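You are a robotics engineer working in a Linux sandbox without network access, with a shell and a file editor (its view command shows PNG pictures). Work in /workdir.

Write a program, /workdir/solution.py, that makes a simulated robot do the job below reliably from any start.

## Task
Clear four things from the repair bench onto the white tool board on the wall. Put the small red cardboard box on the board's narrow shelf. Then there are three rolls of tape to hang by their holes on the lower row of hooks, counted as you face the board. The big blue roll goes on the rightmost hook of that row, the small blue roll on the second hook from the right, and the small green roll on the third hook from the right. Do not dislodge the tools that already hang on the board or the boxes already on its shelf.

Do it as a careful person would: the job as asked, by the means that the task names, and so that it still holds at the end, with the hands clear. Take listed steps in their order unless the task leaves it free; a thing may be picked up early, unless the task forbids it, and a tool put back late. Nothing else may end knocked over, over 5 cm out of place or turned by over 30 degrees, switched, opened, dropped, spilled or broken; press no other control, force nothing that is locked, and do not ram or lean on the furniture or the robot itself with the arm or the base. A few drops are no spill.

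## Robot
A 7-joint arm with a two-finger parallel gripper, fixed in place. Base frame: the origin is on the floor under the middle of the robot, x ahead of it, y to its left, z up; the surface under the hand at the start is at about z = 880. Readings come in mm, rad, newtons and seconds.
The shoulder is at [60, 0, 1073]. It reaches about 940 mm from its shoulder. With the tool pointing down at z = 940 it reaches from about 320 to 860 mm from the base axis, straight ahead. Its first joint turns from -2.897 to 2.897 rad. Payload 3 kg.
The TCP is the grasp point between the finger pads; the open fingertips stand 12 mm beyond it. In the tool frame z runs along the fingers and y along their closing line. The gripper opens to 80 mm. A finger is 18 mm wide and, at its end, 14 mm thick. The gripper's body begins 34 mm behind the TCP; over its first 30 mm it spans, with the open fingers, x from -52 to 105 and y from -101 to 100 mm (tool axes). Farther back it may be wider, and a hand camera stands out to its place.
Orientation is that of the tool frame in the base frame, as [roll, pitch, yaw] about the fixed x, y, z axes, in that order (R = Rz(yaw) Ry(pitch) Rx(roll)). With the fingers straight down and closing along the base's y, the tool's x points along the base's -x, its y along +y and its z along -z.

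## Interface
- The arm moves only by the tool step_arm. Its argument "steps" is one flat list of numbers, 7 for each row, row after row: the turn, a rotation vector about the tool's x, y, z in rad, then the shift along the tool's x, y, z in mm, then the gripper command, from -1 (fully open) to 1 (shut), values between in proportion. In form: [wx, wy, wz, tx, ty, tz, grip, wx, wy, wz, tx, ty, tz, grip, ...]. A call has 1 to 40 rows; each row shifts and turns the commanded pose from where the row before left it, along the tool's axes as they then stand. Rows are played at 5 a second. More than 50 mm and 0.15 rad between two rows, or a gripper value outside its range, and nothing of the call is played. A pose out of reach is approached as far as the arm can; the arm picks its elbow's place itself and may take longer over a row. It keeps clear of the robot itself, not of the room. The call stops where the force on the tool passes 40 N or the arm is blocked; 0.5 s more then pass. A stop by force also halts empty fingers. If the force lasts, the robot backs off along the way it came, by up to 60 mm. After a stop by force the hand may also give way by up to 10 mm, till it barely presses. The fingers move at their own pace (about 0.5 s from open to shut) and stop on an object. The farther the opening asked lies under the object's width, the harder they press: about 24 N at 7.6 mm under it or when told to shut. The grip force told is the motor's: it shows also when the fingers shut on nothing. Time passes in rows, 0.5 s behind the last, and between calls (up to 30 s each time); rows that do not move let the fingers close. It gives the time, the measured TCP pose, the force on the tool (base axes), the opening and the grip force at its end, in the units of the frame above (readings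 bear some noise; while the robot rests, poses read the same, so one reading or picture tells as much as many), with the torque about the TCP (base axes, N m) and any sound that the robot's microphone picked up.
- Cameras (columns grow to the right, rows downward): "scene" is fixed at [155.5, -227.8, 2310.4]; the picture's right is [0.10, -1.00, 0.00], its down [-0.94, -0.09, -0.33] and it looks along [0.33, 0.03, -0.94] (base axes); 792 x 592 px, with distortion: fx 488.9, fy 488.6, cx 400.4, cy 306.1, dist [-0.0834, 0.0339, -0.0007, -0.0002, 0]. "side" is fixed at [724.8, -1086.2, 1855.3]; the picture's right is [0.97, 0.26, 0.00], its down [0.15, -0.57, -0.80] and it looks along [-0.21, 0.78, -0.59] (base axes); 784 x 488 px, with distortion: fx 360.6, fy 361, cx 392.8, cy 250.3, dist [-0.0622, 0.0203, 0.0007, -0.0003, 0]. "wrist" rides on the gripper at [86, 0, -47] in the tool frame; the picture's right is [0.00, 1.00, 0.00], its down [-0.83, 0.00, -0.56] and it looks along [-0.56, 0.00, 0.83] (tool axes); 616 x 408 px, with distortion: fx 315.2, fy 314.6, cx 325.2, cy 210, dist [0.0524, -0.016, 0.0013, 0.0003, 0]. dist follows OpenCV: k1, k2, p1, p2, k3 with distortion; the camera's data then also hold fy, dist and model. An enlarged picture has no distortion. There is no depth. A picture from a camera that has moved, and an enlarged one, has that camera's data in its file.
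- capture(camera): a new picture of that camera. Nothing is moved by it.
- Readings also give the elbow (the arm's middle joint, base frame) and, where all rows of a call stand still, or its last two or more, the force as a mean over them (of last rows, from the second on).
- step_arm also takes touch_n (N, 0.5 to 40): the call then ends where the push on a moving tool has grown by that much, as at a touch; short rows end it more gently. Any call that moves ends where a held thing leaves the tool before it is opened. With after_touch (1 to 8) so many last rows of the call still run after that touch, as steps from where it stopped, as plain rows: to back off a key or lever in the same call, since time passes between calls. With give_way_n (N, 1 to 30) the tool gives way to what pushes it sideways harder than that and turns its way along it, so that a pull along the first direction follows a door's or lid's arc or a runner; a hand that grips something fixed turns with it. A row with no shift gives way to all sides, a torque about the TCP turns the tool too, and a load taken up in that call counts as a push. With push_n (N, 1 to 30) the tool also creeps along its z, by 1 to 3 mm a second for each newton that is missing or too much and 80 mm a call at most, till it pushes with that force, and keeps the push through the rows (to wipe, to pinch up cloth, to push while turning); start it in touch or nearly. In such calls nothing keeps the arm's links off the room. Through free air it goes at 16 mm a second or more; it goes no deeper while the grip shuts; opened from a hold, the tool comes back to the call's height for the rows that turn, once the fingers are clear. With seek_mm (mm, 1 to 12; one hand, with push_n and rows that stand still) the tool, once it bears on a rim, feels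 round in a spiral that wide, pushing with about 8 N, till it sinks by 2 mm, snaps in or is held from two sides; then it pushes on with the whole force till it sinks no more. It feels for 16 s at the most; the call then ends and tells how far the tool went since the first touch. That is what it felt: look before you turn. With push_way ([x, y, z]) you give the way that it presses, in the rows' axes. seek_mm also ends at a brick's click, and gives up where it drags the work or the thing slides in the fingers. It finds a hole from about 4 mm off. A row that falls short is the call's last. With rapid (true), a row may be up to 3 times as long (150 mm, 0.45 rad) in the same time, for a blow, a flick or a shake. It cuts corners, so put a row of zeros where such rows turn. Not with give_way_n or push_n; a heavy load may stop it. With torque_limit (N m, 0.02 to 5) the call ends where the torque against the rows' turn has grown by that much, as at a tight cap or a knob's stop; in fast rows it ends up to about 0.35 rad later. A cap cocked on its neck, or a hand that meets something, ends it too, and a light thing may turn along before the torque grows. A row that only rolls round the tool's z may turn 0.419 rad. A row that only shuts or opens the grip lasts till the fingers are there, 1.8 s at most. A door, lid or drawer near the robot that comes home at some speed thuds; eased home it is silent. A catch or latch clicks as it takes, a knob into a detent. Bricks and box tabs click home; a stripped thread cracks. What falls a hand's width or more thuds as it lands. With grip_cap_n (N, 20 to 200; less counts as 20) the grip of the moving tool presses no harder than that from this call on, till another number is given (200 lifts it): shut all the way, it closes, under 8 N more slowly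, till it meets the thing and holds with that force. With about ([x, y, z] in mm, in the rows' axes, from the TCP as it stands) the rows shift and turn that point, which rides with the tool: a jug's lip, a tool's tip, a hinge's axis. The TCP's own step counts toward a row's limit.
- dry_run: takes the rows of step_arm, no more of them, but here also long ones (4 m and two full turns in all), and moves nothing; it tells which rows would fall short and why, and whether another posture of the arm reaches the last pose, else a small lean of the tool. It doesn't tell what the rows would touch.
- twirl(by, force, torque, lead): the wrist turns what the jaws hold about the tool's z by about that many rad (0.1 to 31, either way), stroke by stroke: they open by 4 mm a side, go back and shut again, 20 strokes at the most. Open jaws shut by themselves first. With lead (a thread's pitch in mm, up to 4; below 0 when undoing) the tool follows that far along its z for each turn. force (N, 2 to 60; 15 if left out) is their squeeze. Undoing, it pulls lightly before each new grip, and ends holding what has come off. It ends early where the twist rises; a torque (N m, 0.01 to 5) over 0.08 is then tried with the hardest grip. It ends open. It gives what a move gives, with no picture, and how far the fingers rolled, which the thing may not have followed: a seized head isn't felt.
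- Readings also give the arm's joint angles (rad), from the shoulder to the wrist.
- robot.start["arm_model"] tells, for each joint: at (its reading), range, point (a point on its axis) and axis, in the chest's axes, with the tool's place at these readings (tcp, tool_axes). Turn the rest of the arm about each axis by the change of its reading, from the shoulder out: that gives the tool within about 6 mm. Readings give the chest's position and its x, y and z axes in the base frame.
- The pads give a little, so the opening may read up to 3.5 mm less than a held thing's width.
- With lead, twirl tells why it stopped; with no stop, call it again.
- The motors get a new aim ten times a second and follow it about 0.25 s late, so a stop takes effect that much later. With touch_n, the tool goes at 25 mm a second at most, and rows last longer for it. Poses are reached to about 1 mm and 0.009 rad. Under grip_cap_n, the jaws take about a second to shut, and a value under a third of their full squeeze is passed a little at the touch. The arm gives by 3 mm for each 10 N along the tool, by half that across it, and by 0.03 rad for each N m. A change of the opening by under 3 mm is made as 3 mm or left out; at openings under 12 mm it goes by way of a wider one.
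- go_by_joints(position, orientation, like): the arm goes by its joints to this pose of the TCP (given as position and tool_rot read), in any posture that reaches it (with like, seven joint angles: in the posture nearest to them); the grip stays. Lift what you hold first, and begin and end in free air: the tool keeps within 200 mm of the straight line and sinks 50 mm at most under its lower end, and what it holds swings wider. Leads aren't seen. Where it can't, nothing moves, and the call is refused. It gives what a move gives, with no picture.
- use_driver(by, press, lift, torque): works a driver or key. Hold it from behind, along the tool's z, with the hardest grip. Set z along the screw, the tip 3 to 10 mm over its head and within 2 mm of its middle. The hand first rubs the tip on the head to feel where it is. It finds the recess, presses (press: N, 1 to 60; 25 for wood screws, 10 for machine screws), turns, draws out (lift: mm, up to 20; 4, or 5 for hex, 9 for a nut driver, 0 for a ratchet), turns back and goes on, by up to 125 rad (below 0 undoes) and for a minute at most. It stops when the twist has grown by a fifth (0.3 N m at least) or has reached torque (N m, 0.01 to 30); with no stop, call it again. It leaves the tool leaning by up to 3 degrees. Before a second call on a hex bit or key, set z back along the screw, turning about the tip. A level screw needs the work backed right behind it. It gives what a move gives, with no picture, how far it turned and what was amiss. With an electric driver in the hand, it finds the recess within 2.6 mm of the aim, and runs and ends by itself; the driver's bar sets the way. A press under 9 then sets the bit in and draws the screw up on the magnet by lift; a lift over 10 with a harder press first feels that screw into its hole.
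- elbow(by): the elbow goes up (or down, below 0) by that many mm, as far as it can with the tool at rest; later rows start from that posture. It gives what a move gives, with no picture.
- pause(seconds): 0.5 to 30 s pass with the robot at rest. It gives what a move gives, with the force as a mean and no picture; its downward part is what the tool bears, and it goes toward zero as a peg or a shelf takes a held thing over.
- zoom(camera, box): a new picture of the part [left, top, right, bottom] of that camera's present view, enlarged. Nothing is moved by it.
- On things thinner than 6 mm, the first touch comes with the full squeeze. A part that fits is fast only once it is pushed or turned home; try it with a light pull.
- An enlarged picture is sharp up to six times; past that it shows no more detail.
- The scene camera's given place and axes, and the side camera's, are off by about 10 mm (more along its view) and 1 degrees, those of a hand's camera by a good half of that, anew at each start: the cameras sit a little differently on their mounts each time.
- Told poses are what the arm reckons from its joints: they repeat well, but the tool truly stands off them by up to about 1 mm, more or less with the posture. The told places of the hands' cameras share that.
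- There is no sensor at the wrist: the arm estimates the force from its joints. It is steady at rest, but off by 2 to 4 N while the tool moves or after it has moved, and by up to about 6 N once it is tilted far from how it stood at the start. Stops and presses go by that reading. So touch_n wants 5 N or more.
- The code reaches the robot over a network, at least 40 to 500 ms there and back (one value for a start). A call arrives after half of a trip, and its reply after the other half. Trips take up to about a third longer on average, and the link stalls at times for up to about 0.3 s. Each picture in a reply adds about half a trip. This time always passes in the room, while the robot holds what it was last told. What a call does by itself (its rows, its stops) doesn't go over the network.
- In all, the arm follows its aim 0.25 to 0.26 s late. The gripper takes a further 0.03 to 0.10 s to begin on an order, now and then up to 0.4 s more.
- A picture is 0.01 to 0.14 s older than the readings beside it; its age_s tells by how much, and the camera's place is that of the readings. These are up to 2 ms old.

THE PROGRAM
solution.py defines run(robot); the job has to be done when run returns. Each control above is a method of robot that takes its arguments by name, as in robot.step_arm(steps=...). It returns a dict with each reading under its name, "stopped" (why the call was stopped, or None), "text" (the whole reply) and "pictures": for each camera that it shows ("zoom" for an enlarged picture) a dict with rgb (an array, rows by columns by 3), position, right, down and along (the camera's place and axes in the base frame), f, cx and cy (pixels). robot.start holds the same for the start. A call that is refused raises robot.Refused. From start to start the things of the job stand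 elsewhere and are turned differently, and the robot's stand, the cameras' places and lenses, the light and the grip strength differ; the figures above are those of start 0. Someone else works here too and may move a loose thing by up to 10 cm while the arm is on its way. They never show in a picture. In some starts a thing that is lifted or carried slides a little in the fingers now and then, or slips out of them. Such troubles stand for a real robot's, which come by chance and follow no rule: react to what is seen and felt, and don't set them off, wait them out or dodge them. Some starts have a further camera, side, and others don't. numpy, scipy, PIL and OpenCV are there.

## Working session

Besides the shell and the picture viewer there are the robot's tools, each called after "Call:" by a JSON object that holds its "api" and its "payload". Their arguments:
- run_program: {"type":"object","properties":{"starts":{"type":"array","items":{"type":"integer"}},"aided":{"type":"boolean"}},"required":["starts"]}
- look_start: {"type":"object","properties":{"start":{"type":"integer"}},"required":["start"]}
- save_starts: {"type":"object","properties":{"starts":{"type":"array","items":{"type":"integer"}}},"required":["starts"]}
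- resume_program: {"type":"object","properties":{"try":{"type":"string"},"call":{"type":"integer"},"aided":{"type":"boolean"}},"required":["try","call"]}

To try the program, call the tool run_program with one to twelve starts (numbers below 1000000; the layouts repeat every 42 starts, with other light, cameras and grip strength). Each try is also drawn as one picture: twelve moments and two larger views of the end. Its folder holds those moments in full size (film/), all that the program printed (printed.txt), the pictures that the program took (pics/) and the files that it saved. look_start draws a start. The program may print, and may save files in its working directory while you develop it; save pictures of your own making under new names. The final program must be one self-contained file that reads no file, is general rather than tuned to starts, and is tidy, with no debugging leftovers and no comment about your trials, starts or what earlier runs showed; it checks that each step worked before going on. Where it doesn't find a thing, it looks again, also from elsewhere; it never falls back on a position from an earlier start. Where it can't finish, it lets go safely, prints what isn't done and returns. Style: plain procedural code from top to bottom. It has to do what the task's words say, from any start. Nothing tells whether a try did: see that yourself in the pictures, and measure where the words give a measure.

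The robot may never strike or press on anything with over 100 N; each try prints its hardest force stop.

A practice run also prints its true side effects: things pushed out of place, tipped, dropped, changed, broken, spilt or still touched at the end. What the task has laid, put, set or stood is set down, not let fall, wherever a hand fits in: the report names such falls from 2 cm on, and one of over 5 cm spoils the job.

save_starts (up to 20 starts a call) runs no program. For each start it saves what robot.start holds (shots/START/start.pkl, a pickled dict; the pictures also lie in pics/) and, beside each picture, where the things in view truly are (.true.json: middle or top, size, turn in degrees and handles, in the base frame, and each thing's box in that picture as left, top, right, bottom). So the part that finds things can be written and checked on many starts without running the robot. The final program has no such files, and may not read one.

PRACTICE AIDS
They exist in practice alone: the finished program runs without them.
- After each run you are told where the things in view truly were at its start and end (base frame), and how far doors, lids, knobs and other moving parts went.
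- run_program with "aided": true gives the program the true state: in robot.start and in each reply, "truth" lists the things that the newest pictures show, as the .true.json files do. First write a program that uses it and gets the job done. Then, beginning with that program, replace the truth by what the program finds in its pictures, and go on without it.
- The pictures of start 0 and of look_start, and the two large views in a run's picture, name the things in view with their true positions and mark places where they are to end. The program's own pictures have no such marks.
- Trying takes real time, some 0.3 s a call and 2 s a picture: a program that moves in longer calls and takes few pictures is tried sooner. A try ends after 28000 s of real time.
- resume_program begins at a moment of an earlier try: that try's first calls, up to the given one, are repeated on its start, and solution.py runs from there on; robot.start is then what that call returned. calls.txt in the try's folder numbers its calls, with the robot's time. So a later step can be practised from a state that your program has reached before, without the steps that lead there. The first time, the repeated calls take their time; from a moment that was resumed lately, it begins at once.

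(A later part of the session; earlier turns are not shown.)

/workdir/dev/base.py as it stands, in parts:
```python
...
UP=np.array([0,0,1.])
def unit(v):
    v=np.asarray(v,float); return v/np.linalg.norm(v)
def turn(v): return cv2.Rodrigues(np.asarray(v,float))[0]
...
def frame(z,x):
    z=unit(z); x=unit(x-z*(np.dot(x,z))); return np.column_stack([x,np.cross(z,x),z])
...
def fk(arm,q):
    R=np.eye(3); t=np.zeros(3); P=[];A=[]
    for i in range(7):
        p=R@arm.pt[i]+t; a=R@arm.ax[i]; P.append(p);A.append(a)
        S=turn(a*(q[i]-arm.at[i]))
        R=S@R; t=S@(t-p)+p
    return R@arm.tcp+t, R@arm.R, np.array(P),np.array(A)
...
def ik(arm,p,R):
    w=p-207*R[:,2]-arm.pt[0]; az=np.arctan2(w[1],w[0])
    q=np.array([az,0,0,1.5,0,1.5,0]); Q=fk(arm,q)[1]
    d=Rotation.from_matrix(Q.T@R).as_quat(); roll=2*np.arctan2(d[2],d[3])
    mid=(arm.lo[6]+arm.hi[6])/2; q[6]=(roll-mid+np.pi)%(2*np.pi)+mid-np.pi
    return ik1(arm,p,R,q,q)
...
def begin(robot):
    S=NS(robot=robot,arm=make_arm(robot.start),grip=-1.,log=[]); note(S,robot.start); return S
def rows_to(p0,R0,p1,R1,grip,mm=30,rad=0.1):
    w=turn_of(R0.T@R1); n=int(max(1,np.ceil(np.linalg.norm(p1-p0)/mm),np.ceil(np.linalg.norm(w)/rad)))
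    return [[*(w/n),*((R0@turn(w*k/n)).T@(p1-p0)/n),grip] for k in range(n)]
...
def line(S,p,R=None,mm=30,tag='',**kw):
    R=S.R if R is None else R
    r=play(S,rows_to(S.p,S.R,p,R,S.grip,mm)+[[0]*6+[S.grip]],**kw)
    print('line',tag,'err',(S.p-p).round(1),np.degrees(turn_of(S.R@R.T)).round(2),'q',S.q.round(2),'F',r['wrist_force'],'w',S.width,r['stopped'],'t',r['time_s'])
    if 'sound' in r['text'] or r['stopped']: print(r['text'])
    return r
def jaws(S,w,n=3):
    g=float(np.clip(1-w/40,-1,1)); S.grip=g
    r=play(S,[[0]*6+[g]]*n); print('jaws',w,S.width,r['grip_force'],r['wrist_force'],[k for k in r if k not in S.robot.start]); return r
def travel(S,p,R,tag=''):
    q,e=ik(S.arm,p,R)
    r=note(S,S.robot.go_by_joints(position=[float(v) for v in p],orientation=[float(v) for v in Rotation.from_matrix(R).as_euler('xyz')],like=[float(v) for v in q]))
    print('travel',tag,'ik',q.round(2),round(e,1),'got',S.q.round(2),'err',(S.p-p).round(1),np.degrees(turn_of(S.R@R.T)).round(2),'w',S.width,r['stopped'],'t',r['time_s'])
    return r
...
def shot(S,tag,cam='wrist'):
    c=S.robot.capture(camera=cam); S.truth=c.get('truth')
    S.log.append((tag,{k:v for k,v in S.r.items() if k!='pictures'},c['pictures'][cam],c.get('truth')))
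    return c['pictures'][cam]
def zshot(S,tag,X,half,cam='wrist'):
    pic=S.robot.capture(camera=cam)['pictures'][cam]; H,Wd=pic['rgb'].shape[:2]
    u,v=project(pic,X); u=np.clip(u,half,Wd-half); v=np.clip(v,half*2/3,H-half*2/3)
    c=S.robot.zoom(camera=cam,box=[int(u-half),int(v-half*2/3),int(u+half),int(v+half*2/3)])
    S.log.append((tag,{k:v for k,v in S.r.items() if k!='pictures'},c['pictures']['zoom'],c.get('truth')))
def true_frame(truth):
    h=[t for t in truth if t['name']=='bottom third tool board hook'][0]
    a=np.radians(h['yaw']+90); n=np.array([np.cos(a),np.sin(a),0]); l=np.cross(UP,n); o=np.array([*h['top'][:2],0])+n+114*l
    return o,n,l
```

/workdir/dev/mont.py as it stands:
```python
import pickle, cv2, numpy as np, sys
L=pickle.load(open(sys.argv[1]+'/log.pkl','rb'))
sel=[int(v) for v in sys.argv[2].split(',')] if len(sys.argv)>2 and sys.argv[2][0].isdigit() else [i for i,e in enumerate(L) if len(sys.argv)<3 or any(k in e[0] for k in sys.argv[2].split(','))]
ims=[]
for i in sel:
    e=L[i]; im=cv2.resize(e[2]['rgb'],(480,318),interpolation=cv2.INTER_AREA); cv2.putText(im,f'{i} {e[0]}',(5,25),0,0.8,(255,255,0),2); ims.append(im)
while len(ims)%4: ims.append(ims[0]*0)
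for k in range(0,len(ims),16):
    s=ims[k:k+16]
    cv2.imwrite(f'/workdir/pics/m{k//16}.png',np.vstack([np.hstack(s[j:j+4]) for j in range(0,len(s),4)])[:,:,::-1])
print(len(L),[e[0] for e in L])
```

```bash
cd /workdir; grep -E "^(line|jaws|travel|off|touch)" runs/004_start0/printed.txt | cut -c1-220; python3 dev/mont.py runs/004_start0
```

```text
travel above box ik [-0.91  0.03 -0.    2.04 -0.    1.08 -1.4 ] 0.0 got [-0.82  0.03 -0.09  2.04  0.    1.08 -1.4 ] err [0.5 0.  0.2] [-0.07  0.09 -0.12] w 79.9 None t 2.8
jaws 62 62.0 0.1 [-0.9, 0.6, -1.7] ['mean force', "joints allow a turn about the tool's z of"]
line  err [ 0.  -0.3 -0.1] [-0.07  0.09 -0.23] q [-0.82  0.18 -0.09  2.17  0.02  0.79 -1.41] F [-0.5, 1.9, -0.6] w 62.0 None t 6.0
line  err [0.2 0.7 0.2] [ 0.11 -0.4   0.28] q [-0.9   0.23 -0.01  2.19  0.01  0.72 -1.41] F [-1.0, 1.2, -0.5] w 62.0 None t 8.2
jaws 0 38.9 23.7 [-1.4, 1.5, -0.4] ['mean force', "joints allow a turn about the tool's z of"]
line  err [ 0.4 -0.1  0. ] [ 0.03  0.14 -0.12] q [-0.88  0.03 -0.03  2.04  0.    1.08 -1.39] F [0.7, 0.9, -0.4] w 38.9 None t 11.9
travel pre shelf ik [-0.39 -0.11 -0.    1.66  0.3   0.95 -2.06] 0.0 got [-0.42 -0.11  0.03  1.66  0.31  0.95 -2.06] err [-0.2 -0.8 -0.5] [-0.   -0.08 -0.01] w 38.9 None t 14.6
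line  err [ 0.8  0.8 -0.2] [-0.   -0.03 -0.01] q [-0.35  0.4   0.05  0.99  0.2   1.09 -1.91] F [-1.6, 1.5, -1.1] w 38.9 None t 17.9
line  err [-0.5  0.   4.6] [-0.   -0.08 -0.01] q [-0.36  0.35  0.06  1.13  0.21  1.   -1.93] F [-0.1, 1.9, 1.4] w 38.9 stopped in row 7: the force on the tool changed by as much as was asked; the commanded pose now lies 
jaws 50 50.0 0.2 [-0.1, 2.1, 1.3] ['mean force', "joints allow a turn about the tool's z of"]
line  err [-0.1  0.   0.1] [-0.   -0.03 -0.01] q [-0.35  0.39  0.06  1.05  0.2   1.03 -1.92] F [-0.3, 1.0, 1.8] w 49.8 None t 23.7
jaws 60 59.9 0.1 [-0.1, 1.1, 1.7] ['mean force', "joints allow a turn about the tool's z of"]
jaws 70 69.9 0.0 [-0.1, 1.1, 1.7] ['mean force', "joints allow a turn about the tool's z of"]
jaws 80 79.9 0.0 [-0.2, 1.1, 1.7] ['mean force', "joints allow a turn about the tool's z of"]
line  err [0.3 0.5 0.2] [-0.   -0.08 -0.01] q [-0.36  0.36  0.06  1.06  0.21  1.06 -1.92] F [-0.1, 1.3, -0.1] w 79.9 None t 30.0
line  err [ 0.4 -0.2  0.5] [ 0.    0.09 -0.01] q [-0.42 -0.13  0.02  1.69  0.31  0.95 -2.07] F [-0.6, 0.8, 1.2] w 79.9 None t 31.8
travel above roll ik [-1.14  0.33 -0.    1.68 -0.    1.13 -1.14] 0.0 got [-1.12  0.34 -0.03  1.67  0.01  1.14 -1.15] err [-0.9 -0.4 -0.3] [ 0.32 -0.   -0.03] w 79.9 None t 34.0
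jaws 45 44.9 0.1 [1.2, 2.0, -0.1] ['mean force', "joints allow a turn about the tool's z of"]
line  err [ 0.   0.4 -0.4] [ 0.09 -0.11 -0.32] q [-1.11  0.47 -0.04  1.8   0.03  0.88 -1.16] F [-0.9, -0.1, -0.4] w 44.9 None t 37.0
line  err [-0.4  0.4  0.3] [0.09 0.4  0.21] q [-1.1   0.52 -0.04  1.81  0.02  0.83 -1.16] F [-1.2, 2.6, -0.3] w 44.9 None t 39.2
jaws 0 18.8 24.2 [-0.6, 2.9, -0.4] ['mean force', "joints allow a turn about the tool's z of"]
off [ -0.27767776 -47.0971551    6.72613385]
line  err [-0.2  0.   0.4] [ 0.21 -0.23  0.21] q [-1.1   0.33 -0.06  1.68  0.02  1.13 -1.16] F [-0.9, 0.6, -2.6] w 18.8 None t 42.8
travel pre hook ik [-0.63  0.08  0.06  1.38  1.4   0.58 -0.85] 0.0 got [-0.71  0.08  0.15  1.38  1.39  0.57 -0.85] err [ 0.3  0.1 -0.1] [-0.22  0.21 -0.06] w 18.8 None t 45.8
line  err [0.  0.3 0.2] [ 0.07 -0.28  0.1 ] q [-0.54  0.36  0.05  1.03  1.24  0.52 -0.69] F [-3.3, 3.9, -0.3] w 18.8 None t 47.5
line  err [-4.5  5.6 -2.2] [-0.39  0.43  0.23] q [-0.51  0.75  0.11  0.45  0.85  0.58 -0.33] F [-7.4, 8.5, 0.5] w 18.8 stopped in row 9: the force on the tool changed by as much as was asked; the commanded pose now lies 
line lower err [-2.4  0.5  6.1] [-0.28  0.15  0.33] q [-0.49  0.61  0.06  0.73  1.1   0.51 -0.56] F [-4.1, 4.1, 0.5] w 18.8 stopped in row 8: the force on the tool changed by as much as was asked; the commanded pose now 
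touch z 1469.471674034824
jaws 34 33.7 0.1 [-3.1, 4.5, 1.6] ['mean force', "joints allow a turn about the tool's z of"]
line  err [ 0.1  0.5 -0.5] [ 0.18 -0.05 -0.01] q [-0.58  0.35  0.14  1.11  1.29  0.47 -0.78] F [-1.6, 3.6, 1.8] w 33.7 None t 57.9
line  err [-0.6  0.1  0.4] [ 0.18 -0.05 -0.13] q [-0.7   0.02  0.11  1.51  1.51  0.58 -0.97] F [-2.4, 4.8, 2.3] w 33.7 None t 59.5
travel above roll ik [-1.09 -0.12 -0.    2.28  0.    0.99 -1.09] 0.0 got [-1.05 -0.13 -0.04  2.28 -0.    0.98 -1.09] err [-0.3 -0.3 -0.1] [-0.09 -0.06  0.09] w 33.7 None t 62.5
jaws 80 79.9 0.0 [0.0, 1.2, -0.2] ['mean force', "joints allow a turn about the tool's z of"]
line  err [0.1 0.6 0. ] [-0.09 -0.    0.09] q [-1.03  0.07 -0.05  2.4   0.01  0.67 -1.1 ] F [-0.5, 1.4, -0.8] w 79.9 None t 65.9
line  err [ 0.2 -0.1  0.2] [-0.02  0.   -0.38] q [-1.03  0.14 -0.06  2.41  0.01  0.6  -1.09] F [-0.3, 3.2, -1.6] w 79.9 None t 68.1
jaws 0 61.5 24.5 [-0.3, 3.1, -1.5] ['mean force', "joints allow a turn about the tool's z of"]
off [0.10065709 0.10247513 7.6999589 ]
line  err [ 0.8 -0.4 -0.2] [ 0.32 -0.11  0.21] q [-1.01 -0.12 -0.08  2.27 -0.01  0.99 -1.09] F [0.1, 1.0, -2.1] w 61.5 None t 71.7
travel pre hook ik [-0.07 -0.18 -0.04  1.73  1.34  0.12 -1.35] 0.0 got [-0.06 -0.18 -0.05  1.73  1.33  0.12 -1.34] err [-0.  -0.2  0.6] [ 0.   -0.01 -0.  ] w 61.5 None t 74.7
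line  err [ 0.6  0.4 -0.3] [ 0.01 -0.01  0.11] q [-0.06  0.07 -0.05  1.46  1.22  0.12 -1.22] F [-2.6, 3.8, 1.3] w 61.5 None t 76.5
line  err [ 0.3 -0.5 -0.7] [ 0.01 -0.01  0.06] q [-0.04  0.3  -0.09  1.2   1.04  0.15 -1.01] F [-3.1, 3.4, -0.2] w 61.5 None t 79.9
line lower err [-0.5 -0.1  5.2] [-0.01  0.04  0.06] q [-0.08  0.28 -0.02  1.25  1.18  0.11 -1.17] F [-2.3, 4.4, 1.6] w 61.5 stopped in row 7: the force on the tool changed by as much as was asked; the commanded pose now 
touch z 1486.6933394772257
jaws 80 79.9 0.1 [-2.3, 4.4, 1.8] ['mean force', "joints allow a turn about the tool's z of"]
line  err [-0.1  0.4  0.2] [-0.    0.01  0.06] q [-0.12  0.1   0.02  1.45  1.36  0.1  -1.36] F [-3.3, 3.7, 2.6] w 79.9 None t 86.7
line  err [-0.1 -1.  -0.3] [-0.    0.01  0.  ] q [-0.13 -0.22  0.01  1.78  1.53  0.12 -1.52] F [-2.6, 3.7, 1.7] w 79.9 None t 88.3
travel above roll ik [-0.96 -0.41 -0.    2.57  0.    0.99 -0.96] 0.0 got [-0.92 -0.42 -0.04  2.57 -0.02  0.99 -0.95] err [ 0.   0.3 -0.5] [-0.09 -0.11  0.03] w 79.9 None t 91.5
jaws 80 79.9 0.1 [1.1, 1.6, -0.1] ['mean force', "joints allow a turn about the tool's z of"]
line  err [-0.9 -0.2  0.4] [0.03 0.   0.09] q [-0.9  -0.18 -0.07  2.7  -0.02  0.62 -0.95] F [0.4, 2.1, -0.8] w 79.9 None t 94.4
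line  err [-0.3 -0.4 -0.7] [0.03 0.   0.09] q [-0.89 -0.09 -0.08  2.72 -0.02  0.52 -0.95] F [0.5, 2.2, -0.6] w 79.9 None t 96.5
jaws 0 61.5 23.7 [0.4, 2.2, -0.6] ['mean force', "joints allow a turn about the tool's z of"]
off [-0.30063668  0.39555085  6.7002356 ]
line  err [0.6 0.5 0. ] [-0.02  0.   -0.49] q [-0.92 -0.42 -0.04  2.57 -0.02  0.99 -0.94] F [-0.4, 1.6, -1.8] w 61.5 None t 100.4
travel pre hook ik [-0.09 -0.2   0.09  1.76 -1.23  0.01  1.25] 0.0 got [-0.11 -0.2   0.11  1.77 -1.22  0.01  1.24] err [ 0.1 -0.2  0.1] [-0.19  0.1  -0.06] w 61.5 None t 104.6
line  err [ 0.2 -0.2 -0.5] [ 0.15 -0.05  0.29] q [-0.09  0.06  0.13  1.5  -1.14  0.03  1.14] F [-3.2, 2.5, -0.7] w 61.5 None t 106.1
line  err [-0.1 -0.2  0.7] [ 0.22  0.03 -0.17] q [-0.09  0.28  0.18  1.23 -0.99  0.1   0.94] F [-2.7, 3.8, 1.1] w 61.5 None t 109.5
line lower err [-2.   0.8  5.6] [-0.2  -0.08 -0.29] q [-0.04  0.26  0.08  1.28 -1.15  0.05  1.12] F [-3.5, 2.9, 1.9] w 61.5 stopped in row 7: the force on the tool changed by as much as was asked; the commanded pose now 
touch z 1487.1083548737888
jaws 80 79.9 0.0 [-1.9, 2.6, 2.1] ['mean force', "joints allow a turn about the tool's z of"]
line  err [ 0.8 -0.2 -0.4] [ 0.2   0.27 -0.23] q [-0.    0.09  0.03  1.48 -1.3   0.03  1.3 ] F [-2.0, 4.2, 2.1] w 79.9 None t 116.5
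line  err [-0.3 -0.7  0.8] [-0.22  0.02  0.4 ] q [-0.01 -0.22  0.02  1.79 -1.51  0.    1.51] F [-2.2, 2.7, 1.2] w 79.9 None t 118.1
39 ['pregrasp', 'held0', 'held', 'preshelf', 'overshelf', 'side', 'side', 'open50', 'shift', 'open80', 'side', 'placed', 'pregrasp', 'held0', 'held', 'prehook', 'nearhook', 'threaded', 'lowered', 'side', 'hung', 'pregrasp', 'held0', 'held', 'prehook', 'nearhook', 'threaded', 'lowered', 'side', 'hung', 'pregrasp', 'held0', 'held', 'prehook', 'nearhook', 'threaded', 'lowered', 'side', 'hung']
```

View /workdir/runs/004_start0/film.png

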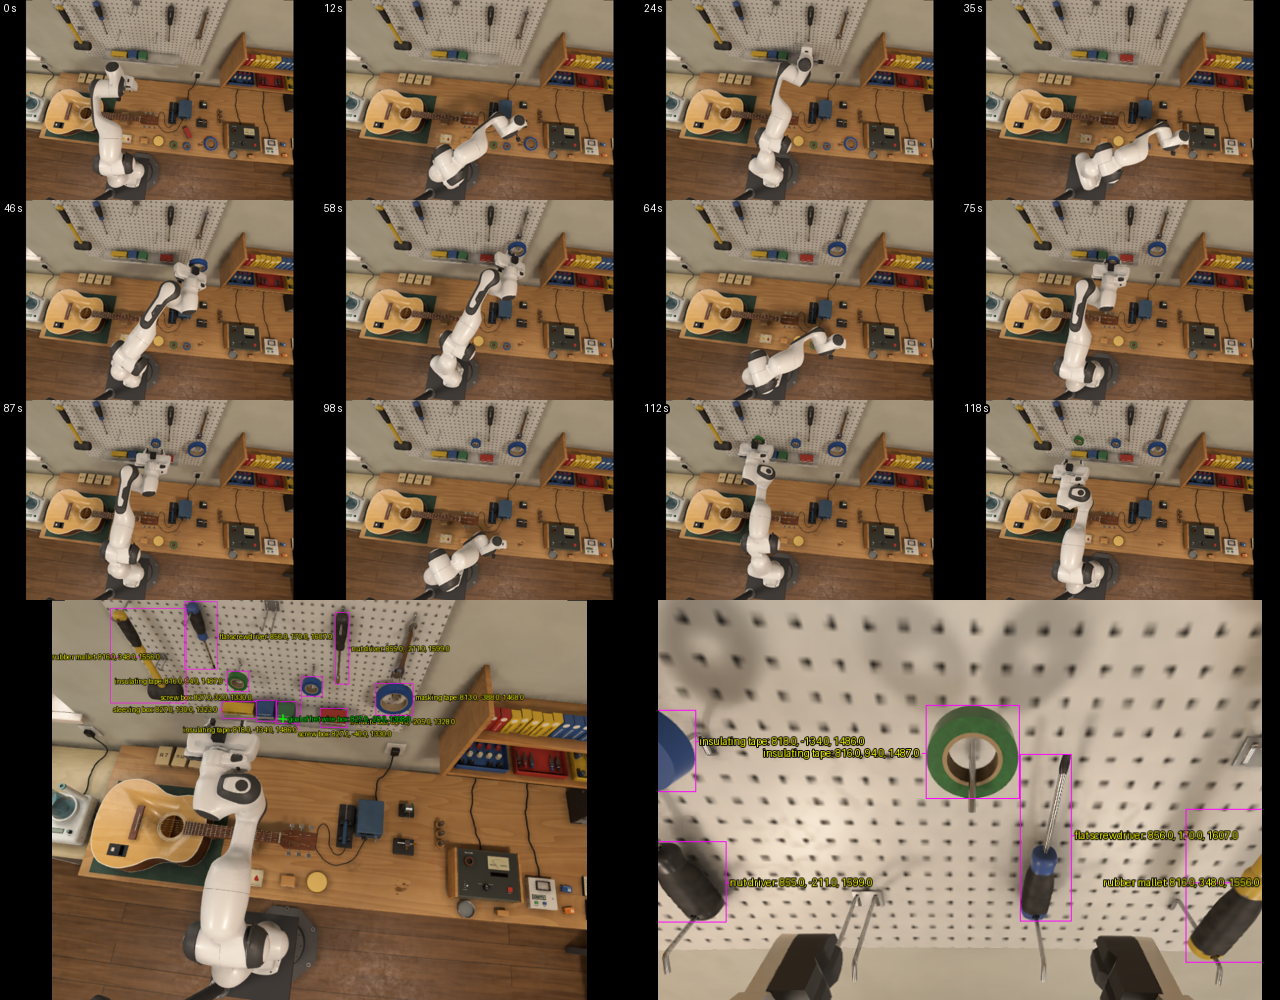

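View /workdir/pics/m0.png

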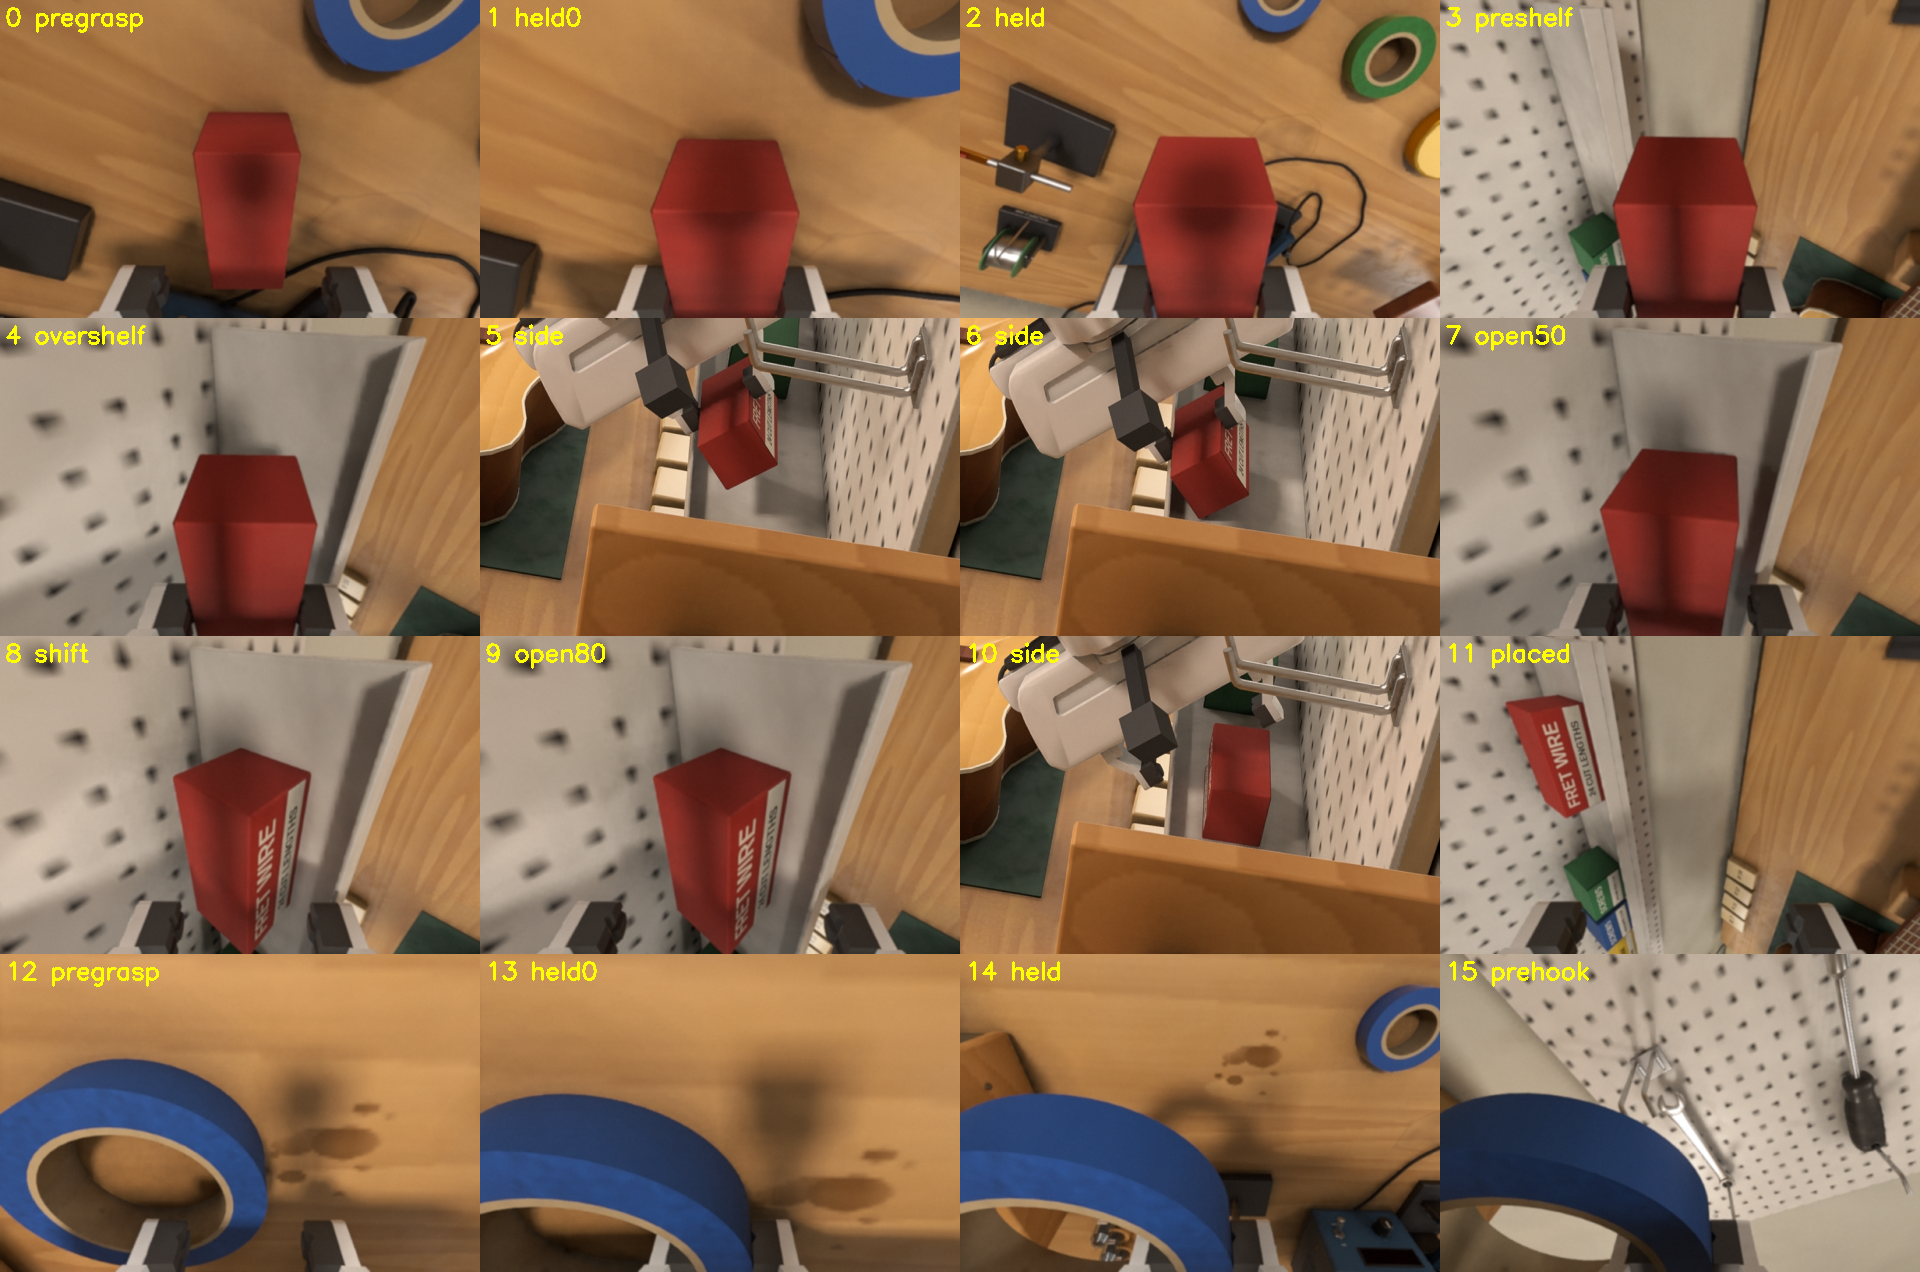

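View /workdir/pics/m1.png

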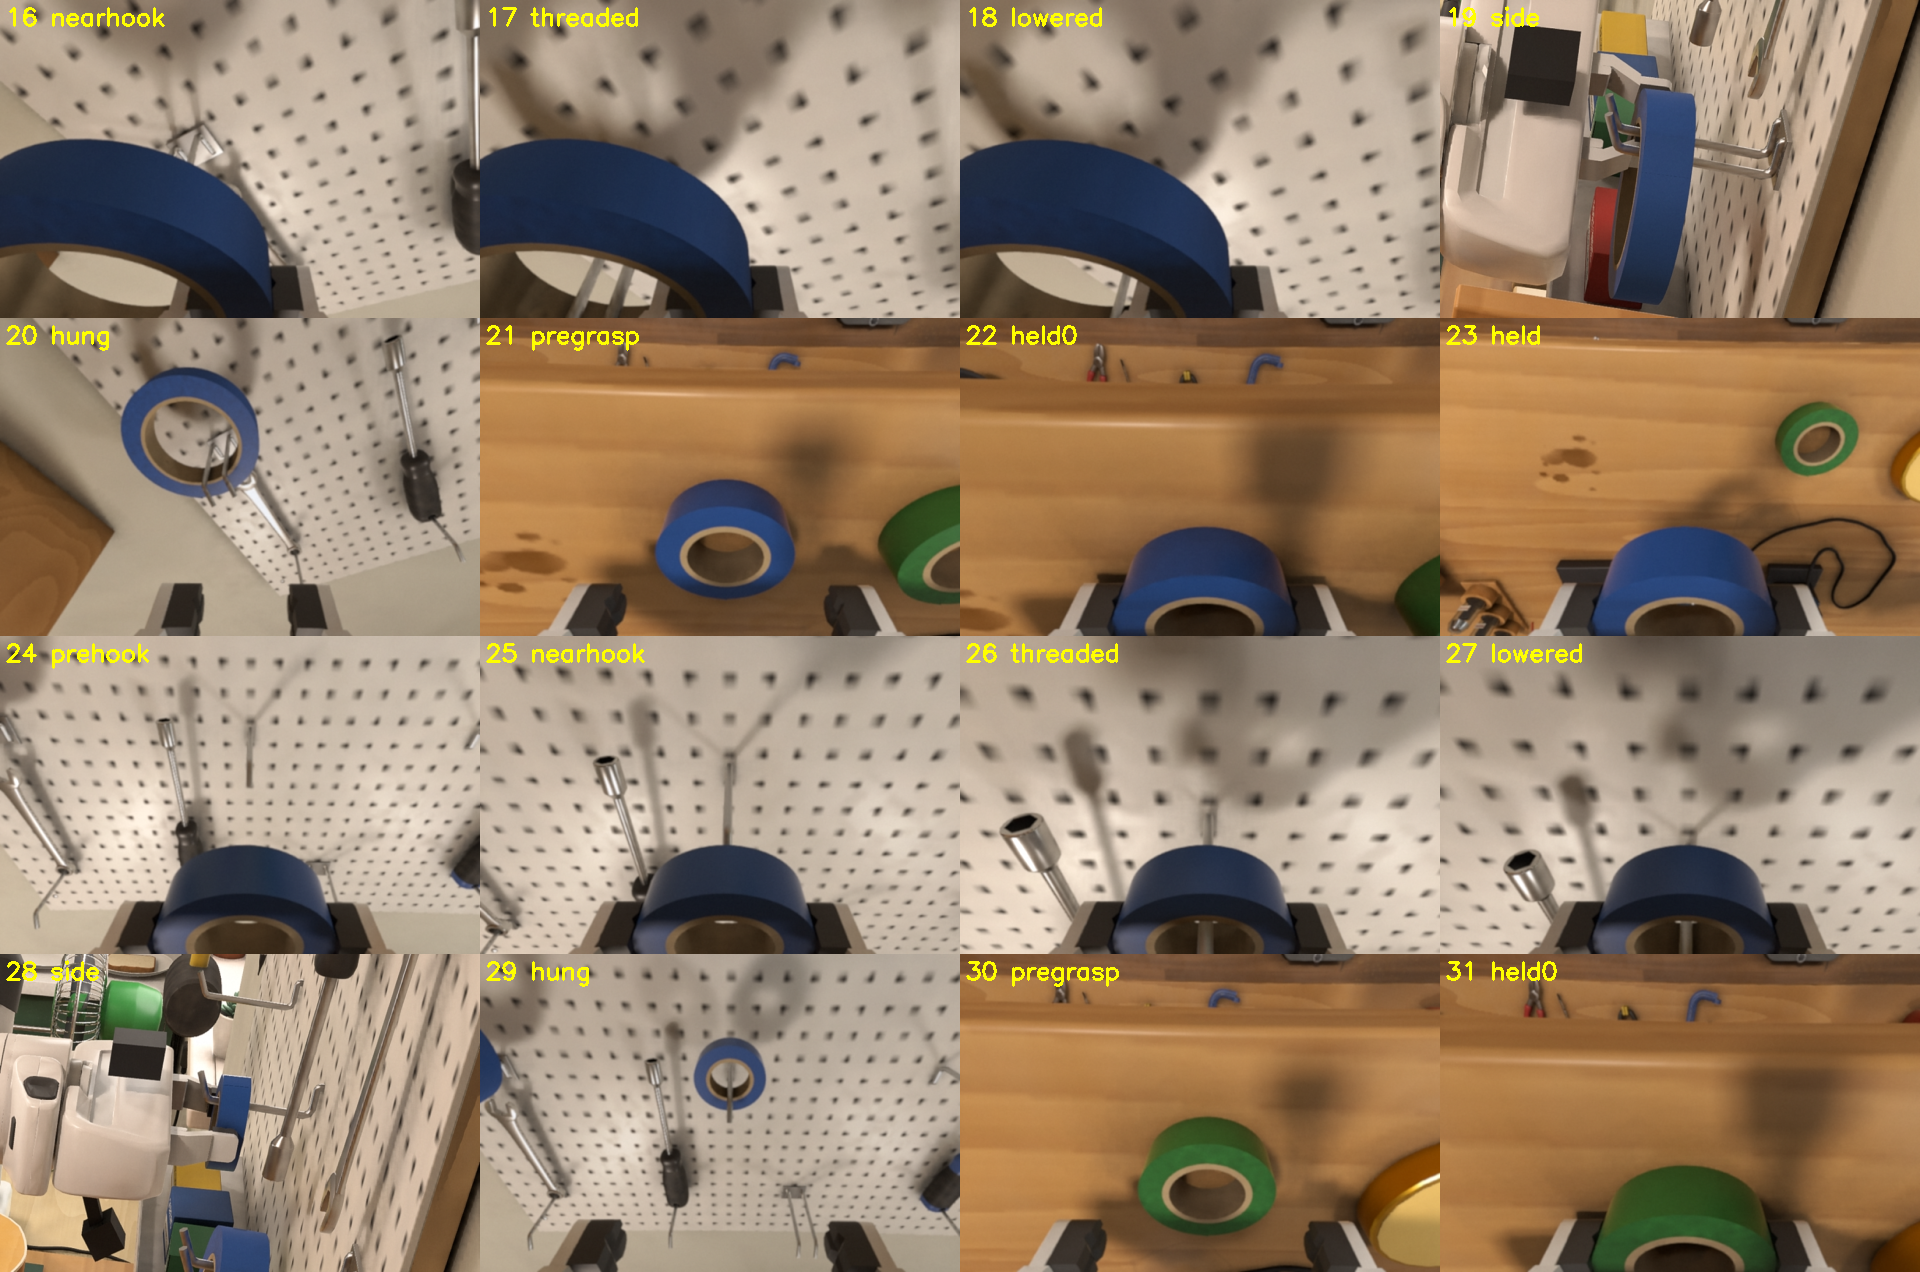

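```bash
cd /workdir; cat > dev/far1.py <<'E'
def run(robot):
    S=begin(robot)
    try: job(S)
    finally: pickle.dump(S.log,open('log.pkl','wb'))
def job(S):
    T=S.robot.start['truth']
    o,n,l=true_frame(T); W=lambda a,b,c:o+a*n+b*l+c*UP
    c=sorted([np.array(t['centre']) for t in T if 'tape' in t['name']],key=lambda c:c@l)[1]
    c=sorted([np.array(t['centre']) for t in T if 'tape' in t['name']],key=lambda c:c@l)[2]
    p=c+UP*7.5; R=frame(-UP,-n)
    travel(S,p+UP*150,R,'above roll'); line(S,p+UP*30,R); line(S,p,R,mm=10,touch_n=10); jaws(S,0,4); line(S,p+UP*60,R)
    spot=W(-606+13,-530,889.5); p=spot+UP*7.5
    line(S,p+UP*60,R); line(S,p-UP*3,R,mm=10,touch_n=5); jaws(S,80); line(S,p+UP*150,R); shot(S,'atedge'); 
    c=[np.array(t['centre']) for t in S.truth if t['name']=='insulating tape']; c=min(c,key=lambda v:np.linalg.norm(v-spot)); print(c,spot)
    c=spot
    g=unit([-97,0,219.]); off=np.array([-9,0,12.])+g*(31-7)
    for yaw in (0,-20,-40,20):
        for s in (1,-1):
            z=turn(UP*np.radians(yaw))@n; R=frame(z,s*np.cross(UP,z)); q,e=ik(S.arm,c-R@off,R); print(yaw,s,q.round(2),round(e,1),(fk(S.arm,q)[2][4]-o)@np.array([n,l,UP]).T)
E
cat dev/base.py dev/far1.py > solution.py
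```

```text
(no output)
```

Call:
{"api": "run_program", "payload": {"starts": [7], "aided": true}}

```text
start 7: the program ran to its end; ended at 19 s after 10 calls; force stops 0; side effects: none; picture: runs/005_start7/film.png
truly, at the start (base frame, mm): fret wire box middle [377.0, 221.0, 900.0], turned 16.0 degrees; tool board shelf top [457.0, 783.0, 1308.0], turned -45.0 degrees; insulating tape middle [297.0, 184.0, 889.0], turned 135.0 degrees; bottom second tool board hook top [376.0, 863.0, 1503.0], turned -45.0 degrees; insulating tape middle [375.0, 106.0, 889.0], turned 135.0 degrees; bottom third tool board hook top [537.0, 701.0, 1503.0], turned -45.0 degrees; masking tape middle [544.0, -7.0, 892.0], turned 135.0 degrees; bottom right tool board hook top [712.0, 517.0, 1503.0], turned -45.0 degrees; valve heater switch middle [669.0, -109.0, 972.0], turned to -18.0 degrees (shut -18.0, open 18.0); valve type dial middle [728.0, -170.0, 969.0], turned to -50.0 degrees (shut -50.0, open 50.0); solvent dish middle [628.0, -192.0, 889.0], turned -45.0 degrees; valve test button middle [799.0, -240.0, 963.0], slid to -0.0 (shut 0.0, open 3.0); valve tester middle [778.0, -141.0, 927.0], turned -45.0 degrees
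truly, at the end (base frame, mm): fret wire box middle [377.0, 221.0, 900.0], turned 16.0 degrees; tool board shelf top [457.0, 783.0, 1308.0], turned -45.0 degrees; insulating tape middle [414.0, -11.0, 889.0], turned 135.0 degrees; bottom second tool board hook top [376.0, 863.0, 1503.0], turned -45.0 degrees; insulating tape middle [375.0, 106.0, 889.0], turned 135.0 degrees; bottom third tool board hook top [537.0, 701.0, 1503.0], turned -45.0 degrees; masking tape middle [544.0, -7.0, 892.0], turned 135.0 degrees; bottom right tool board hook top [712.0, 517.0, 1503.0], turned -45.0 degrees; clamped jack plug middle [613.0, 164.0, 921.0], turned -45.0 degrees; solvent dish middle [628.0, -192.0, 889.0], turned -45.0 degrees; soldering station switch middle [528.0, 269.0, 917.0], turned to -18.0 degrees (shut -18.0, open 18.0); iron temperature knob middle [492.0, 308.0, 915.0], turned to -0.0 degrees (shut -135.0, open 135.0); valve type dial middle [728.0, -170.0, 969.0], turned to -50.0 degrees (shut -50.0, open 50.0); pentode valve middle [740.0, 75.0, 912.0], turned -45.0 degrees; open wax tin middle [219.0, 290.0, 888.0], turned 135.0 degrees; triode valve middle [771.0, 106.0, 912.0], turned -45.0 degrees
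truly, parts that move: valve heater switch turns from -18 (shut) to 18 (open) degrees: -18 at the start, -18 to -18 on the way, -18 at the end; valve type dial turns from -50 (shut) to 50 (open) degrees: -50 at the start, -50 to -50 on the way, -50 at the end; valve test button slides from 0 (shut) to 3 (open) mm: -0 at the start, -0 to -0 on the way, -0 at the end; g string tuning peg turns from 0 (shut) to 360 (open) degrees: 0 at the start, 0 to 0 on the way, 0 at the end; b string tuning peg turns from 0 (shut) to 360 (open) degrees: 0 at the start, 0 to 0 on the way, 0 at the end; iron temperature knob turns from -135 (shut) to 135 (open) degrees: -0 at the start, -0 to -0 on the way, -0 at the end; soldering station switch turns from -18 (shut) to 18 (open) degrees: -18 at the start, -18 to -18 on the way, -18 at the end; high e tuning peg turns from 0 (shut) to 360 (open) degrees: 0 at the start, 0 to 0 on the way, 0 at the end
-0.06  0.3 ] q [ 0.65 -0.53  0.02  3.01  0.02  0.65 -0.14] F [-0.2, -0.8, 1.2] w 80.0 None t 4.5
line  err [-0.3 -0.5 -0.4] [-0.15 -0.15 -0.1 ] q [ 0.64 -0.41  0.03  3.03  0.02  0.52 -0.13] F [1.2, -1.6, 1.7] w 80.0 None t 6.5
jaws 0 61.4 33.7 [1.3, -1.6, 1.8] ['mean force', "joints allow a turn about the tool's z of"]
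line  err [ 0.  -0.1 -0.2] [-0.19  0.06  0.01] q [ 0.64 -0.62  0.03  2.98  0.02  0.78 -0.14] F [0.2, -0.7, -0.2] w 61.4 None t 9.5
line  err [ 0.2 -0.1 -0.5] [-0.02  0.15  0.07] q [ 0.29 -0.44 -0.36  2.82 -0.22  0.75 -0.66] F [-0.2, -1.5, 0.5] w 61.4 None t 11.9
line  err [0.8 0.2 2. ] [0.06 0.23 0.07] q [ 0.32 -0.25 -0.39  2.86 -0.19  0.52 -0.69] F [-0.7, -0.1, 1.7] w 61.4 stopped in row 8: the force on the tool changed by as much as was asked; the commanded pose now lies on the row's line, as far along as the tool got t 15.4
time_s: 15.4
position: [413.3, -11.6, 896.0]
tool_rot: [3.138, -0.002, -2.355]
wrist_force: [-0.7, -0.1, 1.7]
wrist_torque: [-0.05, -0.26, 0.09]
width: 61.4
grip_force: 34.3
joint angles: [0.318, -0.248, -0.394, 2.864, -0.19, 0.518, -0.688]
elbow: [67.1, -30.9, 1398.0]
joints allow a turn about the tool's z of: [2.967, -3.491]
chest position: [0.0, 0.1, 1073.0]
chest axes: [[1.0, 0.0, 0.0], [0.0, 1.0, 0.0], [0.0, 0.0, 1.0]]
stopped in row 8: the force on the tool changed by as much as was asked; the commanded pose now lies on the row's line, as far along as the tool got
jaws 80 80.0 0.0 [-0.9, -0.2, 1.5] ['mean force', "joints allow a turn about the tool's z of"]
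line  err [-0.8 -0.  -0.2] [0.06 0.23 0.07] q [ 0.28 -0.61 -0.3   2.7  -0.2   1.05 -0.66] F [-0.4, -1.0, 1.1] w 80.0 None t 18.8
[414. -11. 889.] [412.54920651 -11.76363544 889.5       ]
0 1 [-0.82  0.24  0.03  2.9   1.57  1.56 -1.57] 0.0 [-833.86977292 -510.81909291  977.52372445]
0 -1 [ 0.59 -1.54 -2.22  2.94 -0.23  0.39 -3.57] 0.0 [-833.86975136 -468.53210146  925.87611764]
-20 1 [ 0.58 -1.65 -2.08  2.96  1.74 -0.01 -2.26] 11.6 [-822.30657803 -483.32287084  962.44522763]
-20 -1 [ 0.65 -1.65 -2.68  2.96 -1.45 -0.17 -2.79] 15.2 [-785.82939342 -383.87867219  867.7577593 ]
-40 1 [ 0.8  -1.65 -2.78  2.96 -1.44 -0.5   0.25] 69.2 [-769.71048484 -353.59278968  858.16032088]
-40 -1 [ 0.85 -1.65 -2.45  2.96 -0.57 -0.5  -3.57] 132.4 [-764.79104676 -417.68476948  897.01212629]
20 1 [-0.81  0.32  0.04  2.68  1.23  1.6  -1.44] 0.0 [-829.64888949 -584.06860159  976.7783639 ]
20 -1 [ 0.82 -1.47 -2.05  2.71 -0.09  0.76 -3.57] 0.0 [-840.36681633 -554.62132843  925.87602201]
```

```bash
cd /workdir; cat > dev/far2.py <<'E'
def run(robot):
    S=begin(robot)
    try: job(S)
    finally: pickle.dump(S.log,open('log.pkl','wb'))
def job(S):
    n=unit([1,1,0]); l=np.cross(UP,n); o=np.array([537,701,0.])+n+114*l; W=lambda a,b,c:o+a*n+b*l+c*UP
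    c=np.array([413.7,-11.3,889.5])
    g=unit([-97,0,219.]); off=np.array([-9,0,12.])+g*(31-7)
    R=frame(n,l); p=c-R@off+UP*1
    travel(S,p-n*30+UP*150,R); jaws(S,50); line(S,p-n*30,R,touch_n=10); shot(S,'front'); line(S,p,R,mm=5,touch_n=8); shot(S,'at'); zshot(S,'scene',c,50,'scene')
    jaws(S,24); jaws(S,0,4); shot(S,'held0'); line(S,p+UP*5,R,mm=5); line(S,p+UP*40+n*60,R,mm=10); shot(S,'held'); print(S.R.T@([t['centre'] for t in S.truth if t['name']=='insulating tape' and t['centre'][2]>900][0]-S.p),off)
    line(S,p+UP*200+n*60,R)
    sh=S.arm.pt[0]; T=W(-35,114.3,1520.6); t=unit(-0.37*n+0.93*UP); D=unit(T-sh); a=unit(t-D*(t@D))
    gt=unit(off+[-88,0,207])
    Bt=np.column_stack([gt,[0,1,0],np.cross(gt,[0,1,0])])
    for s in (1,-1):
        Bw=np.column_stack([D,s*a,np.cross(D,s*a)]); R=Bw@Bt.T
        for m in (0,2,4,6):
            C=T-D*(15-m); q,e=ik(S.arm,C-R@off,R); print(s,m,q.round(2),round(e,2))
    s=-1;Bw=np.column_stack([D,s*a,np.cross(D,s*a)]); R=Bw@Bt.T
    C=T-D*(15-3)
    travel(S,C-D*100+a*30-R@off,R); shot(S,'pre'); print(S.R.T@([t['centre'] for t in S.truth if t['name']=='insulating tape' and t['centre'][2]>900][0]-S.p),off)
    for m in (0,2,3,4,6,10):
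        C=T-D*(15-m)+a*30
        print(m,S.robot.dry_run(steps=[float(v) for r in rows_to(S.p,S.R,C-R@off,R,1,10) for v in r])['text'])
E
cat dev/base.py dev/far2.py > solution.py; cat runs/005_start7/calls.txt
```

```text
1 2.8 s go_by_joints
2 4.5 s step_arm
3 6.5 s step_arm
4 8.1 s step_arm
5 9.5 s step_arm
6 11.9 s step_arm
7 15.4 s step_arm
8 16.8 s step_arm
9 18.8 s step_arm
10 19.0 s capture
```

Call:
{"api": "resume_program", "payload": {"try": "runs/005_start7", "call": 9, "aided": true}}

```text
start 7: the program crashed; ended at 40 s after 14 calls; force stops 0; side effects: none; picture: runs/006_start7/film.png
truly, at the start (base frame, mm): fret wire box middle [377.0, 221.0, 900.0], turned 16.0 degrees; tool board shelf top [457.0, 783.0, 1308.0], turned -45.0 degrees; insulating tape middle [297.0, 184.0, 889.0], turned 135.0 degrees; bottom second tool board hook top [376.0, 863.0, 1503.0], turned -45.0 degrees; insulating tape middle [375.0, 106.0, 889.0], turned 135.0 degrees; bottom third tool board hook top [537.0, 701.0, 1503.0], turned -45.0 degrees; masking tape middle [544.0, -7.0, 892.0], turned 135.0 degrees; bottom right tool board hook top [712.0, 517.0, 1503.0], turned -45.0 degrees; valve heater switch middle [669.0, -109.0, 972.0], turned to -18.0 degrees (shut -18.0, open 18.0); valve type dial middle [728.0, -170.0, 969.0], turned to -50.0 degrees (shut -50.0, open 50.0); solvent dish middle [628.0, -192.0, 889.0], turned -45.0 degrees; valve test button middle [799.0, -240.0, 963.0], slid to -0.0 (shut 0.0, open 3.0); valve tester middle [778.0, -141.0, 927.0], turned -45.0 degrees
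truly, at the end (base frame, mm): fret wire box middle [377.0, 221.0, 900.0], turned 16.0 degrees; tool board shelf top [457.0, 783.0, 1308.0], turned -45.0 degrees; insulating tape middle [426.0, -4.0, 889.0], turned 128.0 degrees; bottom second tool board hook top [376.0, 863.0, 1503.0], turned -45.0 degrees; insulating tape middle [375.0, 106.0, 889.0], turned 135.0 degrees; bottom third tool board hook top [537.0, 701.0, 1503.0], turned -45.0 degrees; masking tape middle [544.0, -7.0, 892.0], turned 135.0 degrees; bottom right tool board hook top [712.0, 517.0, 1503.0], turned -45.0 degrees; clamped jack plug middle [613.0, 164.0, 921.0], turned -45.0 degrees; solvent dish middle [628.0, -192.0, 889.0], turned -45.0 degrees; valve heater switch middle [669.0, -109.0, 972.0], turned to -18.0 degrees (shut -18.0, open 18.0); iron temperature knob middle [492.0, 308.0, 915.0], turned to -0.0 degrees (shut -135.0, open 135.0); open wax tin middle [219.0, 290.0, 888.0], turned 135.0 degrees; pentode valve middle [740.0, 75.0, 912.0], turned -45.0 degrees; soldering iron cord middle [374.0, 358.0, 886.0]; valve type dial middle [728.0, -170.0, 969.0], turned to -50.0 degrees (shut -50.0, open 50.0)
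truly, parts that move: valve heater switch turns from -18 (shut) to 18 (open) degrees: -18 at the start, -18 to -18 on the way, -18 at the end; valve type dial turns from -50 (shut) to 50 (open) degrees: -50 at the start, -50 to -50 on the way, -50 at the end; valve test button slides from 0 (shut) to 3 (open) mm: -0 at the start, -0 to -0 on the way, -0 at the end; g string tuning peg turns from 0 (shut) to 360 (open) degrees: 0 at the start, 0 to 0 on the way, 0 at the end; b string tuning peg turns from 0 (shut) to 360 (open) degrees: 0 at the start, 0 to 0 on the way, 0 at the end; iron temperature knob turns from -135 (shut) to 135 (open) degrees: -0 at the start, -0 to -0 on the way, -0 at the end; soldering station switch turns from -18 (shut) to 18 (open) degrees: -18 at the start, -18 to -18 on the way, -18 at the end; high e tuning peg turns from 0 (shut) to 360 (open) degrees: 0 at the start, 0 to 0 on the way, 0 at the end
travel  ik [-2.29 -0.87  1.36  2.96  1.64  2.46 -1.15] 57.0 got [ 0.72 -1.71 -1.61  2.68  2.86 -0.54 -2.92] err [ 0.2 -0.2 -0.1] [-0.13 -0.03 -0.01] w 80.0 None t 24.3
jaws 50 49.9 0.1 [3.1, 2.5, 1.5] ['mean force']
line  err [-0.8  1.1 11. ] [-0.33  0.33  0.1 ] q [ 0.77 -1.73 -2.1   2.52  2.86 -0.58 -3.43] F [2.6, 1.1, 1.4] w 49.9 None t 31.9
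line  err [-14.8 -10.5   7.3] [-0.62  0.78  0.1 ] q [ 0.79 -1.74 -2.1   2.52  2.84 -0.54 -3.42] F [1.7, 0.4, 0.8] w 49.9 None t 33.5
jaws 24 24.0 0.0 [2.2, 0.5, 1.9] ['mean force']
jaws 0 0.0 26.7 [2.2, 0.5, 1.9] ['mean force']
line  err [-12.9  -8.2   2.4] [-0.94  1.18 -0.01] q [ 0.8  -1.73 -2.1   2.52  2.84 -0.53 -3.41] F [1.4, 0.9, 2.6] w 0.0 None t 38.3
line  err [-37.4 -33.4 -20.3] [-0.9   1.22  0.11] q [ 0.86 -1.74 -2.06  2.55  2.84 -0.45 -3.37] F [1.4, 0.9, 0.5] w 0.0 None t 39.8
Traceback (most recent call last):
  File "solution.py", line 92, in run
    try: job(S)
         ~~~^^^
  File "solution.py", line 100, in job
    jaws(S,24); jaws(S,0,4); shot(S,'held0'); line(S,p+UP*5,R,mm=5); line(S,p+UP*40+n*60,R,mm=10); shot(S,'held'); print(S.R.T@([t['centre'] for t in S.truth if t['name']=='insulating tape' and t['centre'][2]>900][0]-S.p),off)
                                                                                                                                ~~~~~~~~~~~~~~~~~~~~~~~~~~~~~~~~~~~~~~~~~~~~~~~~~~~~~~~~~~~~~~~~~~~~~~~~~~~~~~~~~~~~~^^^
IndexError: list index out of range
```

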